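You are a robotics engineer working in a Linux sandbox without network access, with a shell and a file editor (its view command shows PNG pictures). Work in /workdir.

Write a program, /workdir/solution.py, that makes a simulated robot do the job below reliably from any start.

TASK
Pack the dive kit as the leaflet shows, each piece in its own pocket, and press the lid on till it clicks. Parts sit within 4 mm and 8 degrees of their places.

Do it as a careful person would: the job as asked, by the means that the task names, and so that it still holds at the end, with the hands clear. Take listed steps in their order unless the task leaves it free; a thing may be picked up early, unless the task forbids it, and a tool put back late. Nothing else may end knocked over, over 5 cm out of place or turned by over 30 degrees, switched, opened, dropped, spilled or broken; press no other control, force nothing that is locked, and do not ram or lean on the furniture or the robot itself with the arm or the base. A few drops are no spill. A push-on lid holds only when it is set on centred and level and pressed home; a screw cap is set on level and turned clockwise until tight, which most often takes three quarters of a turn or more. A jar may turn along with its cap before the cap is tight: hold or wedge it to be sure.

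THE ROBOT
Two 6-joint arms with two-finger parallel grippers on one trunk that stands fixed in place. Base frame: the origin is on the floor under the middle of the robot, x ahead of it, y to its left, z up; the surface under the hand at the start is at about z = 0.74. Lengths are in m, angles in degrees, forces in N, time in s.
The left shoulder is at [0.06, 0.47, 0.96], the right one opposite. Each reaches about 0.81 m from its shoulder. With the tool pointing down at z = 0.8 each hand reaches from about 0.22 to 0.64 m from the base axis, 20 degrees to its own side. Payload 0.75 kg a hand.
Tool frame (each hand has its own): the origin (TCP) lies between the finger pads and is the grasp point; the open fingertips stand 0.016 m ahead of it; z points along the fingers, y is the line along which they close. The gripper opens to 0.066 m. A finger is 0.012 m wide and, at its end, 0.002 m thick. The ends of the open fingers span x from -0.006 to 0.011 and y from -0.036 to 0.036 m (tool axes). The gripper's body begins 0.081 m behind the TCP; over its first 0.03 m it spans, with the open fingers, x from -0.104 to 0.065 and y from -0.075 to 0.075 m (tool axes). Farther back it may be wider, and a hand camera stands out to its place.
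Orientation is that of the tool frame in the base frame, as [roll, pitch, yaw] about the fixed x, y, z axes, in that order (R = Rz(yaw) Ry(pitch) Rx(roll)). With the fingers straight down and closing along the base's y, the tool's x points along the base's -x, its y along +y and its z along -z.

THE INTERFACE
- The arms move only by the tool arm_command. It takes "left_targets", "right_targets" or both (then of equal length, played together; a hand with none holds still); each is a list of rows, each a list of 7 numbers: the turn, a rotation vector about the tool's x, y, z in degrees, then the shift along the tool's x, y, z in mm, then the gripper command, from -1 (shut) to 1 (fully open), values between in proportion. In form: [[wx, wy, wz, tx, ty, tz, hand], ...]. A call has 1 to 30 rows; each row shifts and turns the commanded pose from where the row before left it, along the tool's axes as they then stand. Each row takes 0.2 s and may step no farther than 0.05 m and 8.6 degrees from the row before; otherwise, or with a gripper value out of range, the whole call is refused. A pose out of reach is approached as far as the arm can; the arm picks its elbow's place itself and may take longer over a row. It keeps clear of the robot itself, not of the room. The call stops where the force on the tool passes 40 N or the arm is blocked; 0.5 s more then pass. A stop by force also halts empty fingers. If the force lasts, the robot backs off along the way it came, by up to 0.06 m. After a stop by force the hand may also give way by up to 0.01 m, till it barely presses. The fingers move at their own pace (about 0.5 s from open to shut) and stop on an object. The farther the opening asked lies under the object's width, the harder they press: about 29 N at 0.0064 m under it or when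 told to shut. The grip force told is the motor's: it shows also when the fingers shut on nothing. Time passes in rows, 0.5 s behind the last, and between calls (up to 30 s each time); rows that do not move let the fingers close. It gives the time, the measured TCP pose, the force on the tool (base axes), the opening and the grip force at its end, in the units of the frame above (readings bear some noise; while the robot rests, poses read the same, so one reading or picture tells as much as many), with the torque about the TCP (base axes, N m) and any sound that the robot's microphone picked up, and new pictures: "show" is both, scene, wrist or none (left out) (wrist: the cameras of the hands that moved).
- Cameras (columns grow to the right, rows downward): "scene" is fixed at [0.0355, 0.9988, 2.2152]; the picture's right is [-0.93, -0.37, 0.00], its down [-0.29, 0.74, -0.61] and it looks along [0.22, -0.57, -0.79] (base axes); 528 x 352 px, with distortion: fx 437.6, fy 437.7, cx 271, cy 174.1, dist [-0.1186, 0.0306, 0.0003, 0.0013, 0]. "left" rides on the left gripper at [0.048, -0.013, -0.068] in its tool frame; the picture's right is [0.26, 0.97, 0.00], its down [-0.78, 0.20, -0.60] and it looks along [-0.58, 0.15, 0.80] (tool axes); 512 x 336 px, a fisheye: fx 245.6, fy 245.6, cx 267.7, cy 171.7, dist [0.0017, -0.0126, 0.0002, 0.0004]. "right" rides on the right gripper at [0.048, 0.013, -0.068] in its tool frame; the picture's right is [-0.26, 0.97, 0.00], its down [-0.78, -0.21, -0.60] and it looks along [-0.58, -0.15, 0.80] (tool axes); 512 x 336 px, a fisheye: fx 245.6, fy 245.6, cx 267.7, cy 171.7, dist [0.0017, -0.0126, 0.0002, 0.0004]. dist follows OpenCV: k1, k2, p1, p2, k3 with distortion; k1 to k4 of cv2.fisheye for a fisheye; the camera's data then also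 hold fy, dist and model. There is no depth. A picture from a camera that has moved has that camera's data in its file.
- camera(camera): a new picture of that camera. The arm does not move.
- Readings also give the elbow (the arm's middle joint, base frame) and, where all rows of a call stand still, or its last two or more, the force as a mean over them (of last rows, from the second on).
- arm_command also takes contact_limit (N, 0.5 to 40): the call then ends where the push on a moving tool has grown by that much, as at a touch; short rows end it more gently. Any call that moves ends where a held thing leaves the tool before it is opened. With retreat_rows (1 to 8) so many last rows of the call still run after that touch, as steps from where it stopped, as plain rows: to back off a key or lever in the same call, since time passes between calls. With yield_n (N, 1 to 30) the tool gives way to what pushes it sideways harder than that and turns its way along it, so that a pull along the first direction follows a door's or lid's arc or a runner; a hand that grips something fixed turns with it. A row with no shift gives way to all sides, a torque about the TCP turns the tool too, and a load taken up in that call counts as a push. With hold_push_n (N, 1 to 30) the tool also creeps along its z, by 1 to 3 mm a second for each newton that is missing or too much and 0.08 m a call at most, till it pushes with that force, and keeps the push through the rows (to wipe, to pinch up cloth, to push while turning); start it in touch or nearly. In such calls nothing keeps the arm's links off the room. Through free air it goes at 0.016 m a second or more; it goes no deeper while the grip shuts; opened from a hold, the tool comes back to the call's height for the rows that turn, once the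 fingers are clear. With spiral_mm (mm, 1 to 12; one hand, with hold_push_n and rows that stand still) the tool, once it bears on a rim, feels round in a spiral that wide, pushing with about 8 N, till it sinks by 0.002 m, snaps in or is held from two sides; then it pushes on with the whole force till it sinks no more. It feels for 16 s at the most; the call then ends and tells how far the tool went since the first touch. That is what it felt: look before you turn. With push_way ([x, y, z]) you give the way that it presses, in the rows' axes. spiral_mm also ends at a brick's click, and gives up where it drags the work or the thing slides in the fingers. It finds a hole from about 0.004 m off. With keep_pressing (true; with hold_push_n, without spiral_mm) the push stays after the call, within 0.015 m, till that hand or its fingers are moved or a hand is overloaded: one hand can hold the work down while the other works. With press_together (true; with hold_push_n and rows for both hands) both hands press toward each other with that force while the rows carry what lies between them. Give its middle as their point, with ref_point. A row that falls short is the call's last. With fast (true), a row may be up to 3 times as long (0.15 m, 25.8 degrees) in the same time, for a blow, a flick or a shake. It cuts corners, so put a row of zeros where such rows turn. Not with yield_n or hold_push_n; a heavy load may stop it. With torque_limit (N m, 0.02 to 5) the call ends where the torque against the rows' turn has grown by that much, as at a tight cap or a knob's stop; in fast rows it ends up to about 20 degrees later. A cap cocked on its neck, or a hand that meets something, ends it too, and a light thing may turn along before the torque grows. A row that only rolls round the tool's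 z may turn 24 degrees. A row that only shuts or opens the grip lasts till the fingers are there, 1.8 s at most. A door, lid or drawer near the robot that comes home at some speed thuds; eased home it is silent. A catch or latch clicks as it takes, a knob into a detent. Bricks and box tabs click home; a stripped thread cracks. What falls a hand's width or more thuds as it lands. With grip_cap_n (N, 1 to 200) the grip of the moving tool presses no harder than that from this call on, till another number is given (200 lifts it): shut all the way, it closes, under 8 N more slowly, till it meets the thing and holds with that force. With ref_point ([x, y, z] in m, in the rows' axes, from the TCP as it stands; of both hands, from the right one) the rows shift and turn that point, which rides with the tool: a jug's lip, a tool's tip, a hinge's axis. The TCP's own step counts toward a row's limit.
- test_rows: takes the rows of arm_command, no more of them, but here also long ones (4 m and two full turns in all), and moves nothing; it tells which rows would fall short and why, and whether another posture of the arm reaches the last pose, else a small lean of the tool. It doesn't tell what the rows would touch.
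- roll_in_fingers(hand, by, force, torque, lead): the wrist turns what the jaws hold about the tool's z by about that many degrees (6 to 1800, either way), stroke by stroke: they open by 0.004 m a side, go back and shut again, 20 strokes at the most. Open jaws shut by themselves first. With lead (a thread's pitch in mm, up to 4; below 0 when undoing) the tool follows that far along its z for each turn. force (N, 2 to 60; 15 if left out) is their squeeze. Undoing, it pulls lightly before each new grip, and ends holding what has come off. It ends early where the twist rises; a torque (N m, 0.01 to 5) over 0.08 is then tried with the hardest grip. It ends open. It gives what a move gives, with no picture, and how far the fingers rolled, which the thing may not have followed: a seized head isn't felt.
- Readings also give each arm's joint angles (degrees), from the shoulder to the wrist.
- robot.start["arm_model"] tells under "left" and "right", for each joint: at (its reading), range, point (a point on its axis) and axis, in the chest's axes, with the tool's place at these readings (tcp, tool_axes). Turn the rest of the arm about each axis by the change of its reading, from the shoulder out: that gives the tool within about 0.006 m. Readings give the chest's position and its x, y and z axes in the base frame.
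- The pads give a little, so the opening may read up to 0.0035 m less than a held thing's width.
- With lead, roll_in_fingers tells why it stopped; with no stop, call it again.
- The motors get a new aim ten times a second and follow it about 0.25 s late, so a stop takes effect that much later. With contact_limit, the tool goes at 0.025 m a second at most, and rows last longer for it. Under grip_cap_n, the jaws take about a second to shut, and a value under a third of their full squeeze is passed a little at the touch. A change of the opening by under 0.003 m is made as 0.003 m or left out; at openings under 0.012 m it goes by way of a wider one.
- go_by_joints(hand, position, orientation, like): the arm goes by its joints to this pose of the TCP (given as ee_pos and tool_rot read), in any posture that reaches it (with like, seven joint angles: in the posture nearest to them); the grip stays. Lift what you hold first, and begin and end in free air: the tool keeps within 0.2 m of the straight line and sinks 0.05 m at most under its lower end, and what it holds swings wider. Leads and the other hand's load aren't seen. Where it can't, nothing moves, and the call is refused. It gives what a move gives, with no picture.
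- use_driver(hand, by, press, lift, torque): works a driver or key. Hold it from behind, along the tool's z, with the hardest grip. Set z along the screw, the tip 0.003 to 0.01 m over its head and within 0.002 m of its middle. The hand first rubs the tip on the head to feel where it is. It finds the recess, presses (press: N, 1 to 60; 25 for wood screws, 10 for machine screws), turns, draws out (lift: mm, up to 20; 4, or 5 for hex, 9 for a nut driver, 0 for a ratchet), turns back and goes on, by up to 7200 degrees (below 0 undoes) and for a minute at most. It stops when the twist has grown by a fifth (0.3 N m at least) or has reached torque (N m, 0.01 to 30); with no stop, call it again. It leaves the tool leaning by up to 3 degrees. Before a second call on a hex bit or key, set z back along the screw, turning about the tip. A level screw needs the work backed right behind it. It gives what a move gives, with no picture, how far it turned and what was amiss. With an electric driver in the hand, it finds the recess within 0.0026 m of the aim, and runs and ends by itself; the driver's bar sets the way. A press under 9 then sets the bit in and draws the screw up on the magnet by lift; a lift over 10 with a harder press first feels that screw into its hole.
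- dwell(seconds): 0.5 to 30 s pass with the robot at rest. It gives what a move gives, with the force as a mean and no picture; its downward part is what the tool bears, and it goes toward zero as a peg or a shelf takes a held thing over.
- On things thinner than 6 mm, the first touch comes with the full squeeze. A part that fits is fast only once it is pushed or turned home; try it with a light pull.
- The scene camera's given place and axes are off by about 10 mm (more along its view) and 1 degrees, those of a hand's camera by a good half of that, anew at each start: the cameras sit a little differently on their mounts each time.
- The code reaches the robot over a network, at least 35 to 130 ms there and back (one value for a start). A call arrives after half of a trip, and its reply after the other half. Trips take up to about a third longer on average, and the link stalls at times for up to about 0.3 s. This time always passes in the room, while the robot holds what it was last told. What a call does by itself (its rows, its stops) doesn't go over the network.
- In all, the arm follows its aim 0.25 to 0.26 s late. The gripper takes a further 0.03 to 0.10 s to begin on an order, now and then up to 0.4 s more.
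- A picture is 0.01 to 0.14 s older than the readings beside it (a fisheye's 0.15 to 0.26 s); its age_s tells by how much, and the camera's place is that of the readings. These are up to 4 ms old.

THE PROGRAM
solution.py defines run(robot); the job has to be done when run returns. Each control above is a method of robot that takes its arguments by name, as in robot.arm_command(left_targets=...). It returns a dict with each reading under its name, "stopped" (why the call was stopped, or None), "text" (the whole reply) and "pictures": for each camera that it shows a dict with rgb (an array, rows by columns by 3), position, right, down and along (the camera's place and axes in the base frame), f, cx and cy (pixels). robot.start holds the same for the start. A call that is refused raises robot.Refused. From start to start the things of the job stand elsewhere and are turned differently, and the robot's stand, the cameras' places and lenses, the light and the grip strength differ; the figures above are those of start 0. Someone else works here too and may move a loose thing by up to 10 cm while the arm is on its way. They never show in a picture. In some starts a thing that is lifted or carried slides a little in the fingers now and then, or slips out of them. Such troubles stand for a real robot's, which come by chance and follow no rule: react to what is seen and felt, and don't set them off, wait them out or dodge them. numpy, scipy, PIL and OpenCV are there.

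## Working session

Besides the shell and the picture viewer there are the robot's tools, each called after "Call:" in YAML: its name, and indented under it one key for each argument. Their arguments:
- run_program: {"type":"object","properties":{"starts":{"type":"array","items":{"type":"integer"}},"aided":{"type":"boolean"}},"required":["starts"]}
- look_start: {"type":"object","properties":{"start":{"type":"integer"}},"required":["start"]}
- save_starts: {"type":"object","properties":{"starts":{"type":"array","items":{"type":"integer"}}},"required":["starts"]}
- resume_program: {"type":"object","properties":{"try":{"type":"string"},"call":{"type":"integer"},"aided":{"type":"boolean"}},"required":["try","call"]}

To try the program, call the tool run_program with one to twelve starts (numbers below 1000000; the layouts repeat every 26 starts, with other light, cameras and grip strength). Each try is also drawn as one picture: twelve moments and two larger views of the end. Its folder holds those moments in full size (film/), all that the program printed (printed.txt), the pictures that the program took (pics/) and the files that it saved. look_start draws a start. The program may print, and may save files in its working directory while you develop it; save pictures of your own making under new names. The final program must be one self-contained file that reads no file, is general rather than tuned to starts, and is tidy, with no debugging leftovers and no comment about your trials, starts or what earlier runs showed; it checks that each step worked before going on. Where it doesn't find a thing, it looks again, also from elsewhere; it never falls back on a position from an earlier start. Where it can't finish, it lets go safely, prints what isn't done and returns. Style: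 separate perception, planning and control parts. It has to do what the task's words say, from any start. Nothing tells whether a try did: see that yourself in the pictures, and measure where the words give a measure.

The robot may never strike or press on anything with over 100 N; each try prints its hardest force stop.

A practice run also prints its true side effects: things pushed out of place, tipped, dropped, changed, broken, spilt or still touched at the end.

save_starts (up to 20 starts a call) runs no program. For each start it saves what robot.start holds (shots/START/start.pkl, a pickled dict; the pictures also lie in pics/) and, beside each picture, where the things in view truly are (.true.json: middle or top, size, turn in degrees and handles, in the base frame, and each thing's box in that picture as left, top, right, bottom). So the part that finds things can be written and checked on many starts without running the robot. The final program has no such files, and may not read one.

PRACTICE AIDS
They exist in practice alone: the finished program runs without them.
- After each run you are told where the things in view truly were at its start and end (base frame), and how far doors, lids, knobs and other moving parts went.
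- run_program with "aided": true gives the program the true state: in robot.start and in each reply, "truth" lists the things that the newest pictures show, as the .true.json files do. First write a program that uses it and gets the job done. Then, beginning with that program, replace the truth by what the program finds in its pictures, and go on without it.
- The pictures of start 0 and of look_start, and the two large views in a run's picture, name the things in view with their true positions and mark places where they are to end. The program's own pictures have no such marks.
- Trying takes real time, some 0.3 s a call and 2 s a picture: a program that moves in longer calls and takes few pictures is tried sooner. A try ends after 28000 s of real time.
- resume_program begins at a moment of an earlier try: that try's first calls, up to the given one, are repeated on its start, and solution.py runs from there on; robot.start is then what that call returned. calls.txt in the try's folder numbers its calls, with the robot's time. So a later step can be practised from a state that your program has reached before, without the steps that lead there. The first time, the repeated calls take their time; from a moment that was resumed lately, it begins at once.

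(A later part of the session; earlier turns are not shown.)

```bash
cd /workdir; cat src/34_calibration.py src/36_parts.py
```

```text
# ======================================================================
# Perception: finding the case and calibrating the arms on it
# ======================================================================

def find_mount(lens, nominal, pictures):
    """The camera's pose in the tool frame, from pictures of the fingers at known openings."""
    seen = [(View(rgb, lens, np.eye(4), lens.field), fingertips(opening)) for rgb, opening in pictures]
    anchor = tool = inverse(nominal)
    prior = spread(5, 5, 5, 0.7, 0.7, 0.7)
    for reach in (30, 20, 12, 8, 5, 3, 2):
        matches = [(match_edges(view, shape, tool, reach), view) for view, shape in seen]
        tool = adjust(matches, tool, reach, prior, anchor).pose
    return inverse(tool)


def find_case(view):
    """Search a view for a dark rectangle in an orange rim, and fit the case to it."""
    cell, centre = 5.0, view.camera[:3, 3] * (1, 1, 0) + (0, 0, FOAM_TOP)
    grid = centre + level_shifts(500, cell)
    pixels = view.pixels(grid).reshape(2 * (int(np.sqrt(len(grid))),) + (2,))
    colour, usable = view.sample(pixels), view.usable(pixels)
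    orange, dark = (np.float32(tone_match(colour, tone) * usable) for tone in (ORANGE, DARK))
    near = level_shifts(200, cell).reshape(81, 81, 3)
    guesses = []
    for yaw in range(0, 180, 10):
        outside = (np.abs(near @ about(Z_AXIS, yaw)[:3, :3]) - CASE.high)[..., :2].max(-1)
        ring, inside = np.exp(-(outside / 15) ** 2), 0.2 * (outside < -15)
        score = cv2.filter2D(orange, -1, ring - 3 * inside) + cv2.filter2D(dark, -1, inside)
        guesses.append((score.max(), pose(grid[score.argmax()], (0, 0, yaw))))
    guesses.sort(key=lambda guess: -guess[0])
    return max((acquire_case(view, guess @ about(Z_AXIS, turn))
                for _, guess in guesses[:3] for turn in (0, 180)), key=lambda fit: fit.quality)


def acquire_case(view, guess):
    """Fit the case in a view whose camera pose may be some degrees off."""
    fit = fit_shape(CASE, guess, [view])
    if fit.quality < 0.8:
        candidates = [nudge(guess, (0, 0, rise, 0, 0, turn))
                      for rise in (-16, 0, 16) for turn in (-6, -3, 0, 3, 6)]
        for _, start in best_guesses(CASE, candidates, level_shifts(40, 4), [view], 4, 4):
            fit = max(fit, fit_shape(CASE, start, [view], (10, 8, 6, 4, 3, 2, 2)),
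                      key=lambda other: other.quality)
    return fit


class Sighting:
    """Where a hand's camera saw the case at given joint readings."""

    ARM_SCATTER = np.diag(np.square([0.3, 0.3, 0.3, 0.08, 0.08, 0.08]))

    def __init__(self, view, fit):
        self.joints = view.joints
        self.seen = inverse(view.camera) @ fit.pose
        covariance = np.linalg.inv(fit.information + LOOSE) + self.ARM_SCATTER
        self.whiten = np.linalg.inv(np.linalg.cholesky(covariance))


ERROR_SIZES = np.array([3.0] * 6 + [6.0] * 3 + [0.5] * 3 + [1.5] * 3 + [0.5] * 3)


def set_errors(kinematics, errors):
    """Joint zero offsets, then the twists of the arm's stand and of the hand on its wrist."""
    shoulder = pose(kinematics.shoulder)
    kinematics.offsets = errors[:6]
    kinematics.stand = nudge(shoulder, errors[6:12]) @ inverse(shoulder)
    kinematics.flange = nudge(np.eye(4), errors[12:])


def calibrate(arms, case, case_is_free=True):
    """Fit each arm's errors so that all its sightings put the case at one level pose.

    Returns that pose and how far the sightings stay from it, in standard deviations.
    """
    def place(values):
        x, y, yaw = values[:3] * case_is_free
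        return nudge(case, (x, y, 0, 0, 0, yaw))

    def misfits(values):
        result = []
        for arm, errors in zip(arms, values[3:].reshape(len(arms), -1)):
            set_errors(arm.kinematics, errors)
            joints, seen, whiten = (np.array([getattr(sighting, name) for sighting in arm.sightings])
                                    for name in ('joints', 'seen', 'whiten'))
            twists = twist_between(place(values), arm.kinematics.tool(joints) @ arm.mount @ seen)
            result.append(np.einsum('nij,nj->ni', whiten, twists))
        return np.concatenate(result)

    sizes = np.concatenate([(100.0, 100.0, 20.0), np.tile(ERROR_SIZES, len(arms))])
    values = least_squares(lambda values: np.append(misfits(values), values / sizes),
                           np.zeros(len(sizes)), x_scale=sizes, loss='soft_l1', f_scale=2.0).x
    return place(values), norm(misfits(values)) / np.sqrt(6)


# ======================================================================
# Perception: the parts on the table
# ======================================================================

SURE, FOUND, GONE = 0.72, 0.55, 0.3     # fit qualities at which a part is there, likely there, or not
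LEVEL = spread(8, 8, 0.5, 0.3, 0.3, 10)
RESTING = spread(6, 6, 3, 6, 6, 10)
ANY_WAY_UP = pose(turn=Rotation.random(500, random_state=0).as_rotvec(degrees=True))


def needed(kind):
    return 1 if kind is LID else len(POCKETS[kind.name])


def telltale(view, pixels, tone, levels):
    """How much the pixels look like a part of a tone, and unlike the tops at these levels.

    Pale parts have dark patches too. The foam is dark; the rack and the screw block are white.
    """
    colour = view.sample(pixels)
    if tone in HUES:
        return tone_match(colour, tone)
    dark = tone_match(colour, DARK) * (levels <= BOARD_TOP if tone != DARK else levels < FOAM_TOP)
    if tone == DARK:
        return dark
    brighter = colour.min(-1) - view.sample(pixels, view.background)[..., 0]
    pale = tone_match(colour, WHITE) * ((levels <= BOARD_TOP) | (levels >= FOAM_TOP))
    return np.maximum(ramp(brighter, 0.1, 0.25) * pale, dark)


class Bench:
    """What is known about the things on the table."""

    def __init__(self, case):
        self.frame = self.case = case       # the case has a little play in its fixture
        self.leaflet = (LEAFLET_ROOM, case)
        self.parts = []
        self.lost = []                      # where parts were before they went missing

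    def screens(self, but=None):
        """All that stands on the table, as pairs of a body and its pose."""
        return ([(body, self.frame) for body in (CRADLE, RACK, SCREW_BLOCK)]
                + [(CASE, self.case), self.leaflet]
                + [(part.kind.shape, part.pose) for part in self.parts if part is not but])

    def obstacles(self, but=None):
        return [(body, self.frame) for body in (TABLE, BOARD, SIDE_WALL)] + self.screens(but)

    def level(self, points):
        """Height of the top, or the floor of the pocket or slot, that lies under each point."""
        local = carry(inverse(self.frame), points)[..., :2]
        height = np.zeros(local.shape[:-1])
        pockets = itertools.chain(*POCKETS.values())
        for body, hollows in ((TABLE, ()), (BOARD, ()), (SCREW_BLOCK, ()), (RACK, SLOTS), (CASE, pockets)):
            over = ((local > body.low[:2]) & (local < body.high[:2])).all(-1)
            height[over] = body.high[2]
            for hollow in hollows if over.any() else ():
                height[hollow.holds(local)] -= hollow.depth
        return FOAM_TOP + height

    def hover(self, shape, placed):
        """How far a shape is above the tops under it, at a pose or a stack of poses."""
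        centres, radii = shape.balls
        points = carry(placed, centres)
        return (points[..., 2] - radii - self.level(points)).min(-1)

    def of_kind(self, kind):
        return [part for part in self.parts if part.kind is kind]

    def missing(self):
        """The kinds that are not all accounted for, those that are easiest to tell first."""
        kinds = [kind for kind in (LID, *KIT) if len(self.of_kind(kind)) < needed(kind)]
        return sorted(kinds, key=lambda kind: (kind.tone not in HUES, -kind.shape.size.prod()))

    def best_views(self, views, point, but=None, count=3):
        """The nearest of the views that show a place."""
        around = point + level_shifts(15, 15)
        screens = self.screens(but)
        worth = [(view.usable(view.pixels(around)) & ~hidden(view, around, screens)).mean() ** 2
                 / norm(view.camera[:3, 3] - point) for view in views]
        return [views[index] for index in np.argsort(worth)[::-1][:count] if worth[index] > 0.2 * max(worth)]

    def find_leaflet(self, views):
        candidates = self.frame @ pose((50, 210, TABLE_TOP - FOAM_TOP)) @ about(Z_AXIS, np.arange(-24, 25, 4))
        others = [(CASE, self.case)]
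        fit = max((fit_shape(LEAFLET, guess, views, (12, 8, 5, 3, 2), LEVEL, others)
                   for _, guess in best_guesses(LEAFLET, candidates, level_shifts(110, 7), views[::2], 7, 2, others)),
                  key=lambda fit: fit.quality)
        if fit.quality > FOUND:
            self.leaflet = (LEAFLET, fit.pose)
        return fit.quality > FOUND

    def ground(self, cell, height):
        """A grid of points at a height over the tops, and which of them are clear of all known things."""
        xs, ys = (np.arange(low, high, cell) for low, high in TABLE_SPAN.T)
        points = carry(self.frame, at_height(np.dstack(np.meshgrid(xs, ys)).reshape(-1, 2), -1.0))
        over_case = CASE.distance(carry(inverse(self.case), points)) < 0
        points[:, 2] = np.where(over_case, FOAM_TOP, self.level(points)) + height
        free = np.all([body.distance(carry(inverse(placed), points)) > 3 for body, placed in self.screens()], 0)
        return points, free, (len(ys), len(xs))

    def open_ground(self, cell, height):
        points, free, _ = self.ground(cell, height)
        return points[free & (points[:, 2] <= BOARD_TOP + height)]

    def likely_spots(self, kind, views, height, count=8, cell=4.0):
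        """Places at a height where the views agree on something of the kind's tone that is not yet known."""
        points, free, size = self.ground(cell, height)
        screens = self.screens()
        votes, voters = np.zeros((2, len(points)))
        for view in views:
            eye = view.camera[:3, 3]
            near = np.flatnonzero(free & (norm(points - eye) < 550))
            if not len(near):
                continue
            pixels = view.pixels(points[near])
            weight = view.usable(pixels) * ramp(norm(points[near] - eye), 550, 200)
            vote = weight * telltale(view, pixels, kind.tone, points[near, 2] - height)
            sights = points[near[vote > 0]] - eye
            behind = eye + sights * (1 - (height - 2) / sights[:, 2:])
            weight[vote > 0] *= ~hidden(view, behind, screens, 2.0)
            votes[near] += vote * (weight > 0)
            voters[near] += weight
        share = cv2.GaussianBlur((votes / (voters + 0.2)).reshape(size), (0, 0), (3 + 0.15 * kind.grips[0].width) / cell)
        peaks = np.flatnonzero((share == cv2.dilate(share, np.ones((9, 9)))) & (share > 0.15))
        return list(points[peaks[np.argsort(-share.flat[peaks])[:count]]])

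    def slot_spots(self):
        """Places over the rack's slots in which nothing is known to stand."""
        spots = carry(self.frame, [(slot.x, slot.y, RACK.high[2] + 8) for slot in SLOTS])
        return [spot for spot in spots if all(norm(part.pose[:3, 3] - spot) > 15 for part in self.parts)]

    def resting_poses(self, kind, spot, rests):
        """The rests, turned every way, on each top about a spot."""
        levels = self.level(spot + level_shifts(12, 6))
        low = levels <= BOARD_TOP
        levels[low] = levels[low].sum() / max(low.sum(), 1)
        poses = []
        for level, rest in itertools.product(np.unique(levels), rests):
            period = 360 / kind.folds if abs(rest[2, 2]) > 0.9 else 360
            turns = about(Z_AXIS, np.arange(0, period, 7.5 if kind.shape.extent > 50 else 15))
            poses += list(pose((*spot[:2], level - kind.shape.bottom(rest))) @ turns @ rest)
        return poses

    def tipped_poses(self, shape, placed):
        """A pose tipped every way, as over an edge, and let down till it touches."""
        tips = [(0, 0, 0, *(tilt * np.array(way)), turn) for tilt in (12, 25)
                for way in circle(2, sides=8) for turn in (-8, 8)]
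        poses = nudge(placed, tips)
        poses[:, 2, 3] -= self.hover(shape, poses)
        return poses

    def levelled(self, kind, placed):
        """The nearest pose in which the part lies flat on a top, if there is one."""
        up = kind.nearest_up(placed)
        flat = nudge(placed, (0, 0, 0, *unit(np.cross(up, Z_AXIS)) * angle_between(up, Z_AXIS)))
        drop = self.hover(kind.shape, flat)
        return raised(flat, -drop) if angle_between(up, Z_AXIS) < 14 and abs(drop) < 6 else None

    def fit_resting(self, kind, guess, views, but=None, reaches=(8, 5, 3, 2, 2)):
        """Fit a part freely, then flat on its top, which stands unless it suits the views worse."""
        others = self.screens(but)
        fit = fit_shape(kind.shape, guess, views, reaches, RESTING, others)
        flat = self.levelled(kind, fit.pose)
        if flat is not None:
            level = fit_shape(kind.shape, flat, views, (3, 2, 2), LEVEL, others)
            if level.quality > fit.quality - 0.06:
                return level
        return fit

    def merit(self, kind, fit, but=None):
        """A fit's quality, less if the part would float, topple, be stuck in something or barely show."""
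        placed, balls = fit.pose, kind.shape.balls
        others = [(part.kind.shape, part.pose) for part in self.parts if part is not but]
        room = min(clearance(placed[None], balls, others, 5.0)[0], self.hover(kind.shape, placed))
        propped = (np.ptp(self.level(carry(placed, balls[0]))) > 0
                   or clearance(placed[None], balls, self.screens(but), 5.0)[0] < 3)
        askew = 0.0 if propped else ramp(angle_between(kind.nearest_up(placed), Z_AXIS), 5, 10)
        return fit.quality - 0.3 * (ramp(room, 2, 10) + ramp(room, -2, -8) + askew + ramp(fit.shown, 0.5, 0.2))

    def identify(self, kind, spot, views, but=None, thorough=False):
        """The best fit of a kind about a spot, with its merit; thorough also tries odd ways to lie."""
        views = self.best_views(views, spot, but)
        if not views:
            return 0.0, None
        others, shape = self.screens(but), kind.shape

        def best_of(candidates, reach, count):
            guesses = best_guesses(shape, candidates, level_shifts(reach, 3), views, 3, count, others)
            fits = [self.fit_resting(kind, guess, views, but) for score, guess in guesses if score > 0.1]
            return [(self.merit(kind, fit, but), fit.pose) for fit in fits]

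        def leader(results):
            return max(results, key=lambda result: result[0], default=(0.0, None))

        rests = kind.rests if thorough else kind.rests[:kind.usual_rests]
        reach = 45 if kind.shape.extent > 50 else 12 + 0.4 * kind.shape.extent
        best = leader(best_of(self.resting_poses(kind, spot, rests), reach, 2 + 2 * len(rests)))
        if 0.25 < best[0] < 0.8 and kind is not LID:
            best = leader([best] + best_of(self.tipped_poses(shape, best[1]), 9, 4))
        if thorough and best[0] < 0.65 and kind is not LID:
            poses = pose(spot) @ ANY_WAY_UP
            poses[:, 2, 3] -= self.hover(shape, poses)
            best = leader([best] + best_of(poses, 15, 8))
        return best

    def search(self, views, extra_spots=(), thorough=False):
        """Look for all that is missing."""
        for kind in self.missing() if views else ():
            ranked = itertools.zip_longest(*(self.likely_spots(kind, views, height) for height in kind.probes))
            spots = [spot for spot in itertools.chain(*ranked) if spot is not None][:12]
            spots = [*extra_spots, *(self.slot_spots() if kind.shape.size[1] < 12 else ()), *spots]
            results = []
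            for spot in spots:
                if not any(kind.shape.distance(carry(inverse(placed), spot)) < 4
                           for merit, placed in results if merit > FOUND):
                    results.append(self.identify(kind, spot, views, thorough=thorough))
                if sum(merit > SURE for merit, _ in results) + len(self.of_kind(kind)) >= needed(kind):
                    break
            for merit, placed in sorted(results, key=lambda result: -result[0]):
                if merit > FOUND and len(self.of_kind(kind)) < needed(kind) and all(
                        norm(part.pose[:3, 3] - placed[:3, 3]) > 10 for part in self.parts):
                    self.parts.append(Part(kind, placed, quality=merit))

    def forget(self, part):
        self.parts.remove(part)
        self.lost.append(part.pose[:3, 3])

    def review(self, views, centre, but=None, radius=170.0):
        """Refit the loose parts about a place, and forget those that the views show to be gone."""
        for part in list(self.parts):
            place = part.pose[:3, 3]
            if part.packed or part is but or norm(place - centre) > radius + part.kind.shape.extent:
                continue
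            near = [view for view in views if norm(view.camera[:3, 3] - place) < 400]
            near = self.best_views(near, place, part)
            if near:
                fit = self.fit_resting(part.kind, part.pose, near, part, (5, 3, 2, 2))
                if fit.quality < GONE and fit.shown > 0.5:
                    self.forget(part)
                elif len(near) > 1 and self.merit(part.kind, fit, part) > max(FOUND, part.quality - 0.1):
                    part.pose = fit.pose

    def remeasure(self, part, views):
        """Fit a part afresh to near views; tells whether it is there."""
        kind, views = part.kind, self.best_views(views, part.pose[:3, 3], part)
        if not views:
            return False
        fit = self.fit_resting(kind, part.pose, views, part)
        merit, placed = self.merit(kind, fit, part), fit.pose
        if merit < 0.85:
            other = self.identify(kind, part.pose[:3, 3], views, part, thorough=merit < FOUND)
            merit, placed = other if other[0] > merit + 0.03 else (merit, placed)
        if merit > FOUND - 0.05:
            part.pose, part.quality = placed, merit
        return merit > FOUND - 0.05

    def confirm(self, part, view):
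        """Correct a part's pose a little by one view; tells whether it is still there."""
        fit = fit_shape(part.kind.shape, part.pose, [view], (6, 4, 3, 2, 2),
                        spread(1.5, 1.5, 0.6, 1, 1, 2), self.screens(part))
        there = fit.quality > 0.4 and gap(part.pose, fit.pose)[0] < 5
        if there:
            part.pose = fit.pose
        return there

    def refit_case(self, views):
        others = [(part.kind.shape, part.pose) for part in self.parts]
        fit = fit_shape(CASE, self.case, views, (4, 3, 2, 2), spread(1, 1, 0.7, 0.2, 0.2, 0.3), others)
        return fit.pose if fit.quality > 0.45 else self.case

    def check_seat(self, part, seat, views):
        """Fit a part that ought to be at a seat in the case, and note whether it is."""
        case = self.refit_case(views)
        seats = case @ seat @ part.kind.twins
        others = [(body, case if body is CASE else placed) for body, placed in self.screens(part)]
        fit = fit_shape(part.kind.shape, seats[gap(seats, part.pose)[1].argmin()], views, (8, 5, 3, 2, 2),
                        spread(1.5, 1.5, 2, 3, 3, 3), others)
        part.pose = self.case @ inverse(case) @ fit.pose
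        part.packed = fit.quality > 0.45 and self.at_seat(part, seat)
        return fit

    def at_seat(self, part, seat):
        distances, angles = gap(self.case @ seat @ part.kind.twins, part.pose)
        return distances[0] < 2.8 and angles.min() < 10 and angle_between(part.pose[:3, 2], Z_AXIS) < 5.5


def fit_in_hand(shape, view, tool, grasp):
    """The fit of a held part, and whether it has slid from the grasp, the tool's pose in its frame."""
    believed = tool @ inverse(grasp)
    steady = fit_shape(shape, believed, [view], (4, 3, 2, 2), spread(0.8, 0.5, 0.6, 1, 1.2, 1, axes=tool))
    if steady.quality > 0.85:
        return steady, False
    swings = tool @ pose(TIP, np.outer(np.arange(-48, 49, 6), Y_AXIS)) @ pose(-TIP) @ inverse(grasp)
    slides = level_shifts(16, 2)[:, (0, 2, 1)] @ tool[:3, :3].T
    guesses = [believed] + [guess for _, guess in best_guesses(shape, swings, slides, [view], 2, 3)]
    prior = spread(5, 0.6, 5, 1.5, 8, 1.5, axes=tool)
    slid = max((fit_shape(shape, guess, [view], prior=prior) for guess in guesses), key=lambda fit: fit.quality)
    return (slid, True) if slid.quality > max(steady.quality + 0.15, 0.5) else (steady, False)
```

```bash
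cd /workdir; cat src/40_motion.py src/44_grasping.py
```

```text
# ======================================================================
# Planning: clearance, routes and viewpoints
# ======================================================================

POINTING_DOWN = frame(-X_AXIS, Y_AXIS)


def clearance(tools, balls, obstacles, enough=60.0):
    """For each tool pose, the least distance between the balls and the obstacles."""
    centres, radii = balls
    points = carry(tools, centres)
    low, high = points.min((0, 1)), points.max((0, 1))
    result = np.full(len(tools), enough)
    for body, placed in obstacles:
        origin = placed[:3, 3]
        if norm(origin - np.clip(origin, low, high)) < body.extent + radii.max() + enough:
            distance = body.distance((points - origin) @ placed[:3, :3]) - radii
            result = np.minimum(result, distance.min(1))
    return result


def tool_line(kinematics, start, end, step=8.0):
    """Joint values that take the tool along a straight line from start (left out) to end."""
    twist = twist_between(start, end)
    count = int(max(norm(twist[:3]) / step, norm(twist[3:]) / 4)) + 1
    return kinematics.joints(nudge(start, np.outer(np.arange(1, count + 1) / count, twist)))


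DETOURS = sorted((np.array([waist, -lift, fold, 0, 0, 0]) for waist in (0, -6, 6, -12, 12)
                  for lift, fold in ((0, 0), (3, 0), (6, 0), (10, 0), (15, 0), (16, 14), (26, 22))),
                 key=lambda detour: np.abs(detour).sum())


def climb(kinematics, joints, balls, obstacles, wanted):
    """Joint values from a pose straight up until there is room, as far as the arm reaches."""
    tools = raised(kinematics.tool(joints), np.arange(0, 85, 14))
    path = np.vstack([joints, kinematics.joints(tools[1:])])
    reached = 1 + np.cumprod(kinematics.margin(path[1:]) > 0).sum()
    room = clearance(tools[:reached], balls, obstacles, wanted)
    return path[:np.argmax(room > room.max() - 2) + 1]


def crossing(kinematics, start, end, balls, obstacles, wanted):
    """A path in joint space, start left out, that bends up and aside enough to keep its distance."""
    ends = kinematics.tool(np.array([start, end]))
    distance, angle = gap(*ends)
    rows = int(max(distance / 30, angle / 6, np.abs(end - start).max() / 7)) + 1
    share = np.linspace(0, 1, 3 * rows + 1)[1:]
    line = start + np.outer(share, end - start)
    bulge = ramp(np.minimum(share, 1 - share), 0, max(0.25, 1.5 / rows))
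    needed = np.minimum(wanted, np.interp(share, (0, 1), clearance(ends, balls, obstacles)) - 3 + 10 * bulge)
    best, best_spare = line, -np.inf
    for detour in DETOURS:
        path = line + np.outer(bulge, detour)
        if kinematics.margin(path).min() < min(0, kinematics.margin(line).min()):
            continue
        spare = (clearance(kinematics.tool(path), balls, obstacles) - needed).min()
        if spare > best_spare + 0.5:
            best, best_spare = path, spare
        if spare >= 0:
            break
    return best[2::3]


def plan_route(kinematics, start, end, balls, obstacles, wanted=25.0):
    """Joint values, a row apart, that lead up, across and down."""
    up, down = (climb(kinematics, joints, balls, obstacles, wanted) for joints in (start, end))
    return np.vstack([up[1:], crossing(kinematics, up[-1], down[-1], balls, obstacles, wanted), down[-2::-1]])


def tool_orientations(tilts=(15, 30, 45)):
    leans = [np.eye(4)] + [about(Z_AXIS, way) @ about(Y_AXIS, -tilt) @ about(Z_AXIS, -way)
                           for tilt in tilts for way in range(0, 360, 45)]
    return np.array([lean @ about(Z_AXIS, yaw) @ POINTING_DOWN
                     for lean in leans for yaw in range(0, 360, 20)])


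ORIENTATIONS = tool_orientations()


def viewpoints(arm, target, distance, obstacles, room, angle=20.0):
    """Joint values from which the camera has the target at a distance, just ahead of the fingertips.

    The angle is measured from the tool's axis towards the fingers.
    """
    sight = about(Y_AXIS, -angle)[:3, 2]
    tools = ORIENTATIONS.copy()
    tools[:, :3, 3] = target - tools[:, :3, :3] @ (arm.mount[:3, 3] + distance * sight)
    joints = arm.kinematics.joints(tools)
    good = ((arm.kinematics.margin(joints) > 6) & (np.abs(joints[:, 3]) < 80) & (np.abs(joints[:, 5]) < 135)
            & (tools[:, 2, :3] @ sight < -0.5))
    if good.any():
        good[good] = clearance(tools[good], gripper_balls(FULL_OPENING), obstacles, room + 1) > room
    return joints[good]


def most_varied(features, count, first=0):
    """Indices of rows that lie as far from each other as may be."""
    chosen = [first]
    while len(chosen) < min(count, len(features)):
        chosen.append(np.min([norm(features - features[index]) for index in chosen], 0).argmax())
    return chosen


def covering_views(arm, points, targets, distance, obstacles, count, eyes=()):
    """Joint values for views of some targets that show all the points, from other places than eyes."""
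    joints = np.vstack([viewpoints(arm, target, farther * distance, obstacles, 33.0)
                        for target in targets for farther in ((1,) if len(targets) > 3 else (1, 1.25, 1.6))])
    cameras = arm.kinematics.tool(joints) @ arm.mount
    seen = carry(inverse(cameras), points)
    shown = (arm.lens.within(arm.lens.pixels(seen), arm.clear_pixels(FULL_OPENING))
             * ramp(norm(seen), 2 * distance, 0.8 * distance))
    handy = 1 - 0.002 * np.abs(joints - arm.joints).max(1)
    unseen, eyes, chosen = np.ones(len(points)), list(eyes), []
    while len(chosen) < min(count, len(joints)):
        fresh = np.prod([ramp(norm(cameras[:, :3, 3] - eye), -10, 0.8 * distance) for eye in eyes], 0)
        chosen.append((shown @ unseen * handy * fresh).argmax())
        eyes.append(cameras[chosen[-1], :3, 3])
        unseen *= 1 - 0.6 * shown[chosen[-1]]
    return joints[chosen]


# ======================================================================
# Planning: grasps, and regrasps by way of the work board
# ======================================================================

LIFT = 35.0             # a hand comes and goes straight from this far above its grasp
FINGER_ROOM = 8.0       # the fingers open by this much more than the part's width


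@dataclass
class Grasps:
    """Poses of the tool in a part's frame, with the widths held and how poor the holds are."""
    tool: np.ndarray
    width: np.ndarray
    cost: np.ndarray

    def __getitem__(self, chosen):
        return Grasps(*(values[chosen] for values in vars(self).values()))

    def __len__(self):
        return len(self.cost)


def opening_for(width):
    return min(width + FINGER_ROOM, FULL_OPENING)


def hand_clearance(tools, widths, obstacles, enough=12.0):
    """clearance for hands that are open for grasps of various widths."""
    result = np.empty(len(tools))
    for width in np.unique(widths):
        chosen = np.flatnonzero(widths == width)
        for some in np.array_split(chosen, len(chosen) // 500 + 1):
            result[some] = clearance(tools[some], gripper_balls(opening_for(width)), obstacles, enough)
    return result


def tip_places(low, high):
    """Where along one side of a grip the fingertips may go."""
    middle, half = (low + high) / 2, (high - low) / 2
    places = [half - inset for inset in (4.5, 7, 10, 14) if inset < half - 1 and half < 25]
    places = places or [offset for offset in (10, 20) if offset < half - 7]
    return middle + np.array([0.0, *places, *np.negative(places)])


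def grasps_at(grip):
    low, high = np.array(grip.low, float), np.array(grip.high, float)
    across = np.eye(3)[grip.axis]
    tips = np.array(list(itertools.product(*(
        [(low[axis] + high[axis]) / 2] if axis == grip.axis else tip_places(low[axis], high[axis])
        for axis in range(3)))))
    flat = across == 0
    inset = np.minimum(tips - low, high - tips)[:, flat].min(1)
    lever = norm((tips * flat)[:, :2])
    tools, costs = [], []
    for angle in range(0, 360, 5):
        facing = about(across, angle) @ frame(np.roll(across, 1), across)
        way = facing[:3, 2][flat]
        depth = np.abs((np.where(way > 0, low[flat], high[flat]) - tips[:, flat]) / (way + 1e-9)).min(1)
        chosen = depth < 20
        for roll in (0, 180):
            tools.append(pose(tips[chosen]) @ facing @ about(Z_AXIS, roll) @ pose(-TIP))
            costs.append((2 * ramp(depth, 14, 3) ** 2 + ramp(inset, 8, 3) + 0.06 * lever)[chosen])
    costs = np.concatenate(costs) + grip.cost
    return Grasps(np.concatenate(tools), np.full(len(costs), float(grip.width)), costs)


def grasps_of(kind):
    """All grasps in which nothing of the hand but the fingers' ends meets the part."""
    grasps = Grasps(*map(np.concatenate, zip(*(vars(grasps_at(grip)).values() for grip in kind.grips))))
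    return grasps[hand_clearance(grasps.tool, grasps.width, [(kind.shape, np.eye(4))]) > 1.5]


def posture_cost(kinematics, tools):
    """How awkward it is for an arm to work at the tool poses; infinite where it cannot."""
    joints = kinematics.joints(tools)
    margin = kinematics.margin(joints)
    good = (margin > 1.0) & (np.abs(joints[:, 3]) < 110) & (tools[:, 2, 2] < -0.4)
    good[good] = kinematics.margin(kinematics.joints(raised(tools[good], LIFT))) > 0
    cost = (2 * ramp(margin, 10, 0) ** 2 + ramp(joints[:, 2], 50, 20) + ramp(joints[:, 4], 30, 10)
            + ramp(np.abs(joints[:, 3]), 50, 110) + (1 + tools[:, 2, 2]))
    return np.where(good, cost, np.inf)


def crowding_cost(room):
    return np.where(room > 1.0, 2.5 * ramp(room, 5, 1) ** 2 + 0.5 * ramp(room, 12, 4), np.inf)


@dataclass
class Pickup:
    arm: object
    tool: np.ndarray        # where the tool goes, in the part's frame
    grasp: np.ndarray       # and where it is there once the fingers have squared the part up
    width: float


class Transfer:
    """Plans how a part gets to its goal: directly, or by being put down and taken anew.

    The goal is a stack of acceptable poses of the part, each with a cost.
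    """

    REGRASP = 7.0
    LEANS = np.array([0, 6, -6, 12, -12, 20, -20])
    SPOTS = [(x, -146) for x in (-70, -30, 0, 30, 60, 90, 130, 180, 250)] + [(200, -100), (310, -100)]
    LID_SPOTS = [(x, y) for x in (-270, -330) for y in (-90, -30)]

    def __init__(self, kind, goals, goal_costs, arms, case, obstacles):
        self.kind, self.arms, self.obstacles = kind, arms, obstacles
        self.goals, self.goal_costs = goals, goal_costs
        self.grasps = grasps_of(kind)
        self.finish = [self.at_poses(arm, goals, goal_costs, self.grasps)[0] for arm in arms]
        self.sites, self.site_rests = self.free_sites(case)
        self.site_costs = np.where(self.site_rests < kind.usual_rests, 0.0, 3.0) + self.REGRASP
        self.to_go = self.onward(self.finish)
        self.widenings = 0

    def free_sites(self, case):
        """Poses in which the part can lie on the board clear of everything, and their rests."""
        sites, rests = [], []
        others = [(body, placed) for body, placed in self.obstacles if body not in (TABLE, BOARD)]
        for index, rest in enumerate(self.kind.rests):
            period = 360 / self.kind.folds if abs(rest[2, 2]) > 0.9 else 360
            turned = about(Z_AXIS, np.arange(0, period, 15)) @ rest
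            height = BOARD_TOP - FOAM_TOP - self.kind.shape.bottom(rest)
            spots = self.LID_SPOTS if self.kind is LID else self.SPOTS
            poses = np.concatenate([case @ pose((x, y, height)) @ turned for x, y in spots])
            free = poses[clearance(poses, self.kind.shape.balls, others, 12.0) > 8.0]
            sites.append(free)
            rests.append(np.full(len(free), index))
        return np.concatenate(sites), np.concatenate(rests)

    def at_poses(self, arm, poses, costs, grasps):
        """For each grasp, the least cost of having the part at one of the poses, and which one."""
        tools = (poses[:, None] @ grasps.tool).reshape(-1, 4, 4)
        total = np.full(len(tools), np.inf)
        downward = tools[:, 2, 2] < -0.4
        total[downward] = posture_cost(arm.kinematics, tools[downward])
        total = total.reshape(len(poses), -1) + costs[:, None]
        tools = tools.reshape(len(poses), -1, 4, 4)
        return self.least_clear(total, lambda rows, columns: (tools[rows, columns], grasps.width[columns]))

    def least_clear(self, costs, hands, rounds=5):
        """Least cost and its row for each column, checking only the likely rows for collisions."""
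        best, best_rows = np.full(costs.shape[1], np.inf), np.zeros(costs.shape[1], int)
        for _ in range(rounds if costs.size else 0):
            columns = np.flatnonzero(costs.min(0) < best)
            rows = costs[:, columns].argmin(0)
            total = costs[rows, columns] + crowding_cost(hand_clearance(*hands(rows, columns), self.obstacles))
            costs[rows, columns] = np.inf
            better = total < best[columns]
            best[columns[better]], best_rows[columns[better]] = total[better], rows[better]
        return best, best_rows

    def at_sites(self, arm, grasps):
        """Posture costs and twins for all sites (rows) and grasps (columns)."""
        costs = np.full((len(self.sites), len(grasps)), np.inf, np.float32)
        twins = np.zeros(costs.shape, np.int8)
        for rest in np.unique(self.site_rests):
            rows = np.flatnonzero(self.site_rests == rest)
            for index, twin in enumerate(self.kind.twins):
                tools = self.sites[rows[0]] @ twin @ grasps.tool
                columns = np.flatnonzero((tools[:, 2, 2] < -0.4) & (np.abs(tools[:, 2, 1]) < 0.25))
                room = hand_clearance(tools[columns], grasps.width[columns],
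                                      [(TABLE, pose((0, 0, FOAM_TOP + BOARD_TOP - TABLE_TOP)))])
                columns = columns[room > 1.0]
                tools = (self.sites[rows, None] @ (twin @ grasps.tool[columns])).reshape(-1, 4, 4)
                cost = posture_cost(arm.kinematics, tools) + 8 * np.abs(tools[:, 2, 1])
                block = np.ix_(rows, columns)
                cost = cost.reshape(len(rows), len(columns))
                twins[block] = np.where(cost < costs[block], index, twins[block])
                costs[block] = np.minimum(cost, costs[block])
        return costs, twins

    def site_hands(self, grasps, twins, sites, chosen):
        poses = self.sites[sites] @ self.kind.twins[twins[sites, chosen]]
        return poses @ grasps.tool[chosen], grasps.width[chosen]

    def onward(self, holding):
        """Cost to go from lying at each site, given that from each arm's each grasp."""
        result = np.full(len(self.sites), np.inf)
        for arm, onward in zip(self.arms, holding):
            useful = np.isfinite(onward)
            grasps = self.grasps[useful]
            costs, twins = self.at_sites(arm, grasps)
            result = np.minimum(result, self.least_clear(
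                (costs + grasps.cost + onward[useful]).T,
                lambda chosen, sites: self.site_hands(grasps, twins, sites, chosen))[0])
        return result + self.site_costs

    def by_sites(self, arm, grasps):
        """For each grasp, the cost to go by way of its best site, and the part's pose there."""
        costs, twins = self.at_sites(arm, grasps)
        best, sites = self.least_clear(costs + self.to_go[:, None],
                                       lambda sites, chosen: self.site_hands(grasps, twins, sites, chosen))
        return best, self.sites[sites] @ self.kind.twins[twins[sites, np.arange(len(grasps))]]

    def widen(self):
        """Allow for one more regrasp; False once that has been done often enough."""
        self.widenings += 1
        if self.widenings > 3 or not np.isfinite(self.to_go).any():
            return False
        some = np.arange(len(self.grasps))[self.grasps.cost < np.quantile(self.grasps.cost, 0.6)]
        holding = [np.full(len(self.grasps), np.inf) for _ in self.arms]
        for arm, costs in zip(self.arms, holding):
            costs[some] = self.by_sites(arm, self.grasps[some])[0]
        self.to_go = np.minimum(self.to_go, self.onward(holding))
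        return True

    def first_grasp(self, placed, shunned=()):
        """The best way to take the part where it lies, if any; shunned tool poses cost more."""
        best, least = None, np.inf
        for lean in self.LEANS:
            penalty = 0.4 * abs(lean)
            if least < penalty + self.REGRASP:
                break
            leaned = Grasps(self.grasps.tool @ pose(TIP) @ about(X_AXIS, lean) @ pose(-TIP),
                            self.grasps.width, self.grasps.cost + penalty)
            poses = placed @ self.kind.twins
            for arm, finish in zip(self.arms, self.finish):
                costs, twins = self.at_poses(arm, poses, np.zeros(len(poses)), leaned)
                tools = poses[twins] @ leaned.tool
                costs += leaned.cost + 3 * np.abs(tools[:, 2, 1])
                for tool in shunned:
                    costs += 3 * ramp(gap(tool, tools)[1], 25, 5)
                chosen = np.flatnonzero(np.isfinite(costs))
                if not len(chosen):
                    continue
                costs = costs[chosen] + np.minimum(finish[chosen], self.by_sites(arm, self.grasps[chosen])[0])
                if costs.min() < least:
                    least, index = costs.min(), chosen[costs.argmin()]
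                    twin = self.kind.twins[twins[index]]
                    best = Pickup(arm, twin @ leaned.tool[index], twin @ self.grasps.tool[index],
                                  leaned.width[index])
        return self.first_grasp(placed, shunned) if best is None and self.widen() else best

    def next_place(self, arm, grasp, width, to_goal=True):
        """The pose to bring the part to from a grasp, if any, and whether that is a goal."""
        held = Grasps(grasp[None], np.array([width]), np.zeros(1))
        (direct,), (goal,) = self.at_poses(arm, self.goals, self.goal_costs, held)
        (indirect,), (site,) = self.by_sites(arm, held)
        if to_goal and direct < indirect:
            return self.goals[goal], True
        if np.isfinite(indirect):
            return site, False
        return self.next_place(arm, grasp, width, to_goal) if self.widen() else (None, False)


def release_poses(kind, seat):
    """Poses from which a part that is let go slides into its seat, and their costs."""
    depth = FOAM_TOP - kind.shape.bottom(seat)
    drops = [0] if kind.lead or kind is LID else [drop for drop in (0, 3, 6, 9) if drop < depth - 5]
    tilts = (0, -4, 4, -7, 7, -10, 10) if 42 < kind.shape.size[1] < 100 else (0,)
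    foot = pose((0, 0, kind.shape.low[2]))
    poses, costs = [], []
    for drop, tilt in itertools.product(drops, tilts):
        tilted = seat @ foot @ about(X_AXIS, tilt) @ inverse(foot)
        poses.append(raised(tilted, kind.shape.bottom(seat) + drop - kind.shape.bottom(tilted)) @ kind.twins)
        costs += [0.15 * drop + 0.3 * abs(tilt)] * kind.folds
    return np.concatenate(poses), np.array(costs)


def squared_up(grasp, planned):
    """A grasp as reached, after the shutting fingers have centred the part and turned it square."""
    x, _, z, lean, swing, _ = twist_between(np.eye(4), inverse(planned @ pose(TIP)) @ grasp @ pose(TIP))
    return planned @ pose(TIP) @ pose((x, 0, z), (np.clip(lean, -3, 3), swing, 0)) @ pose(-TIP)
```

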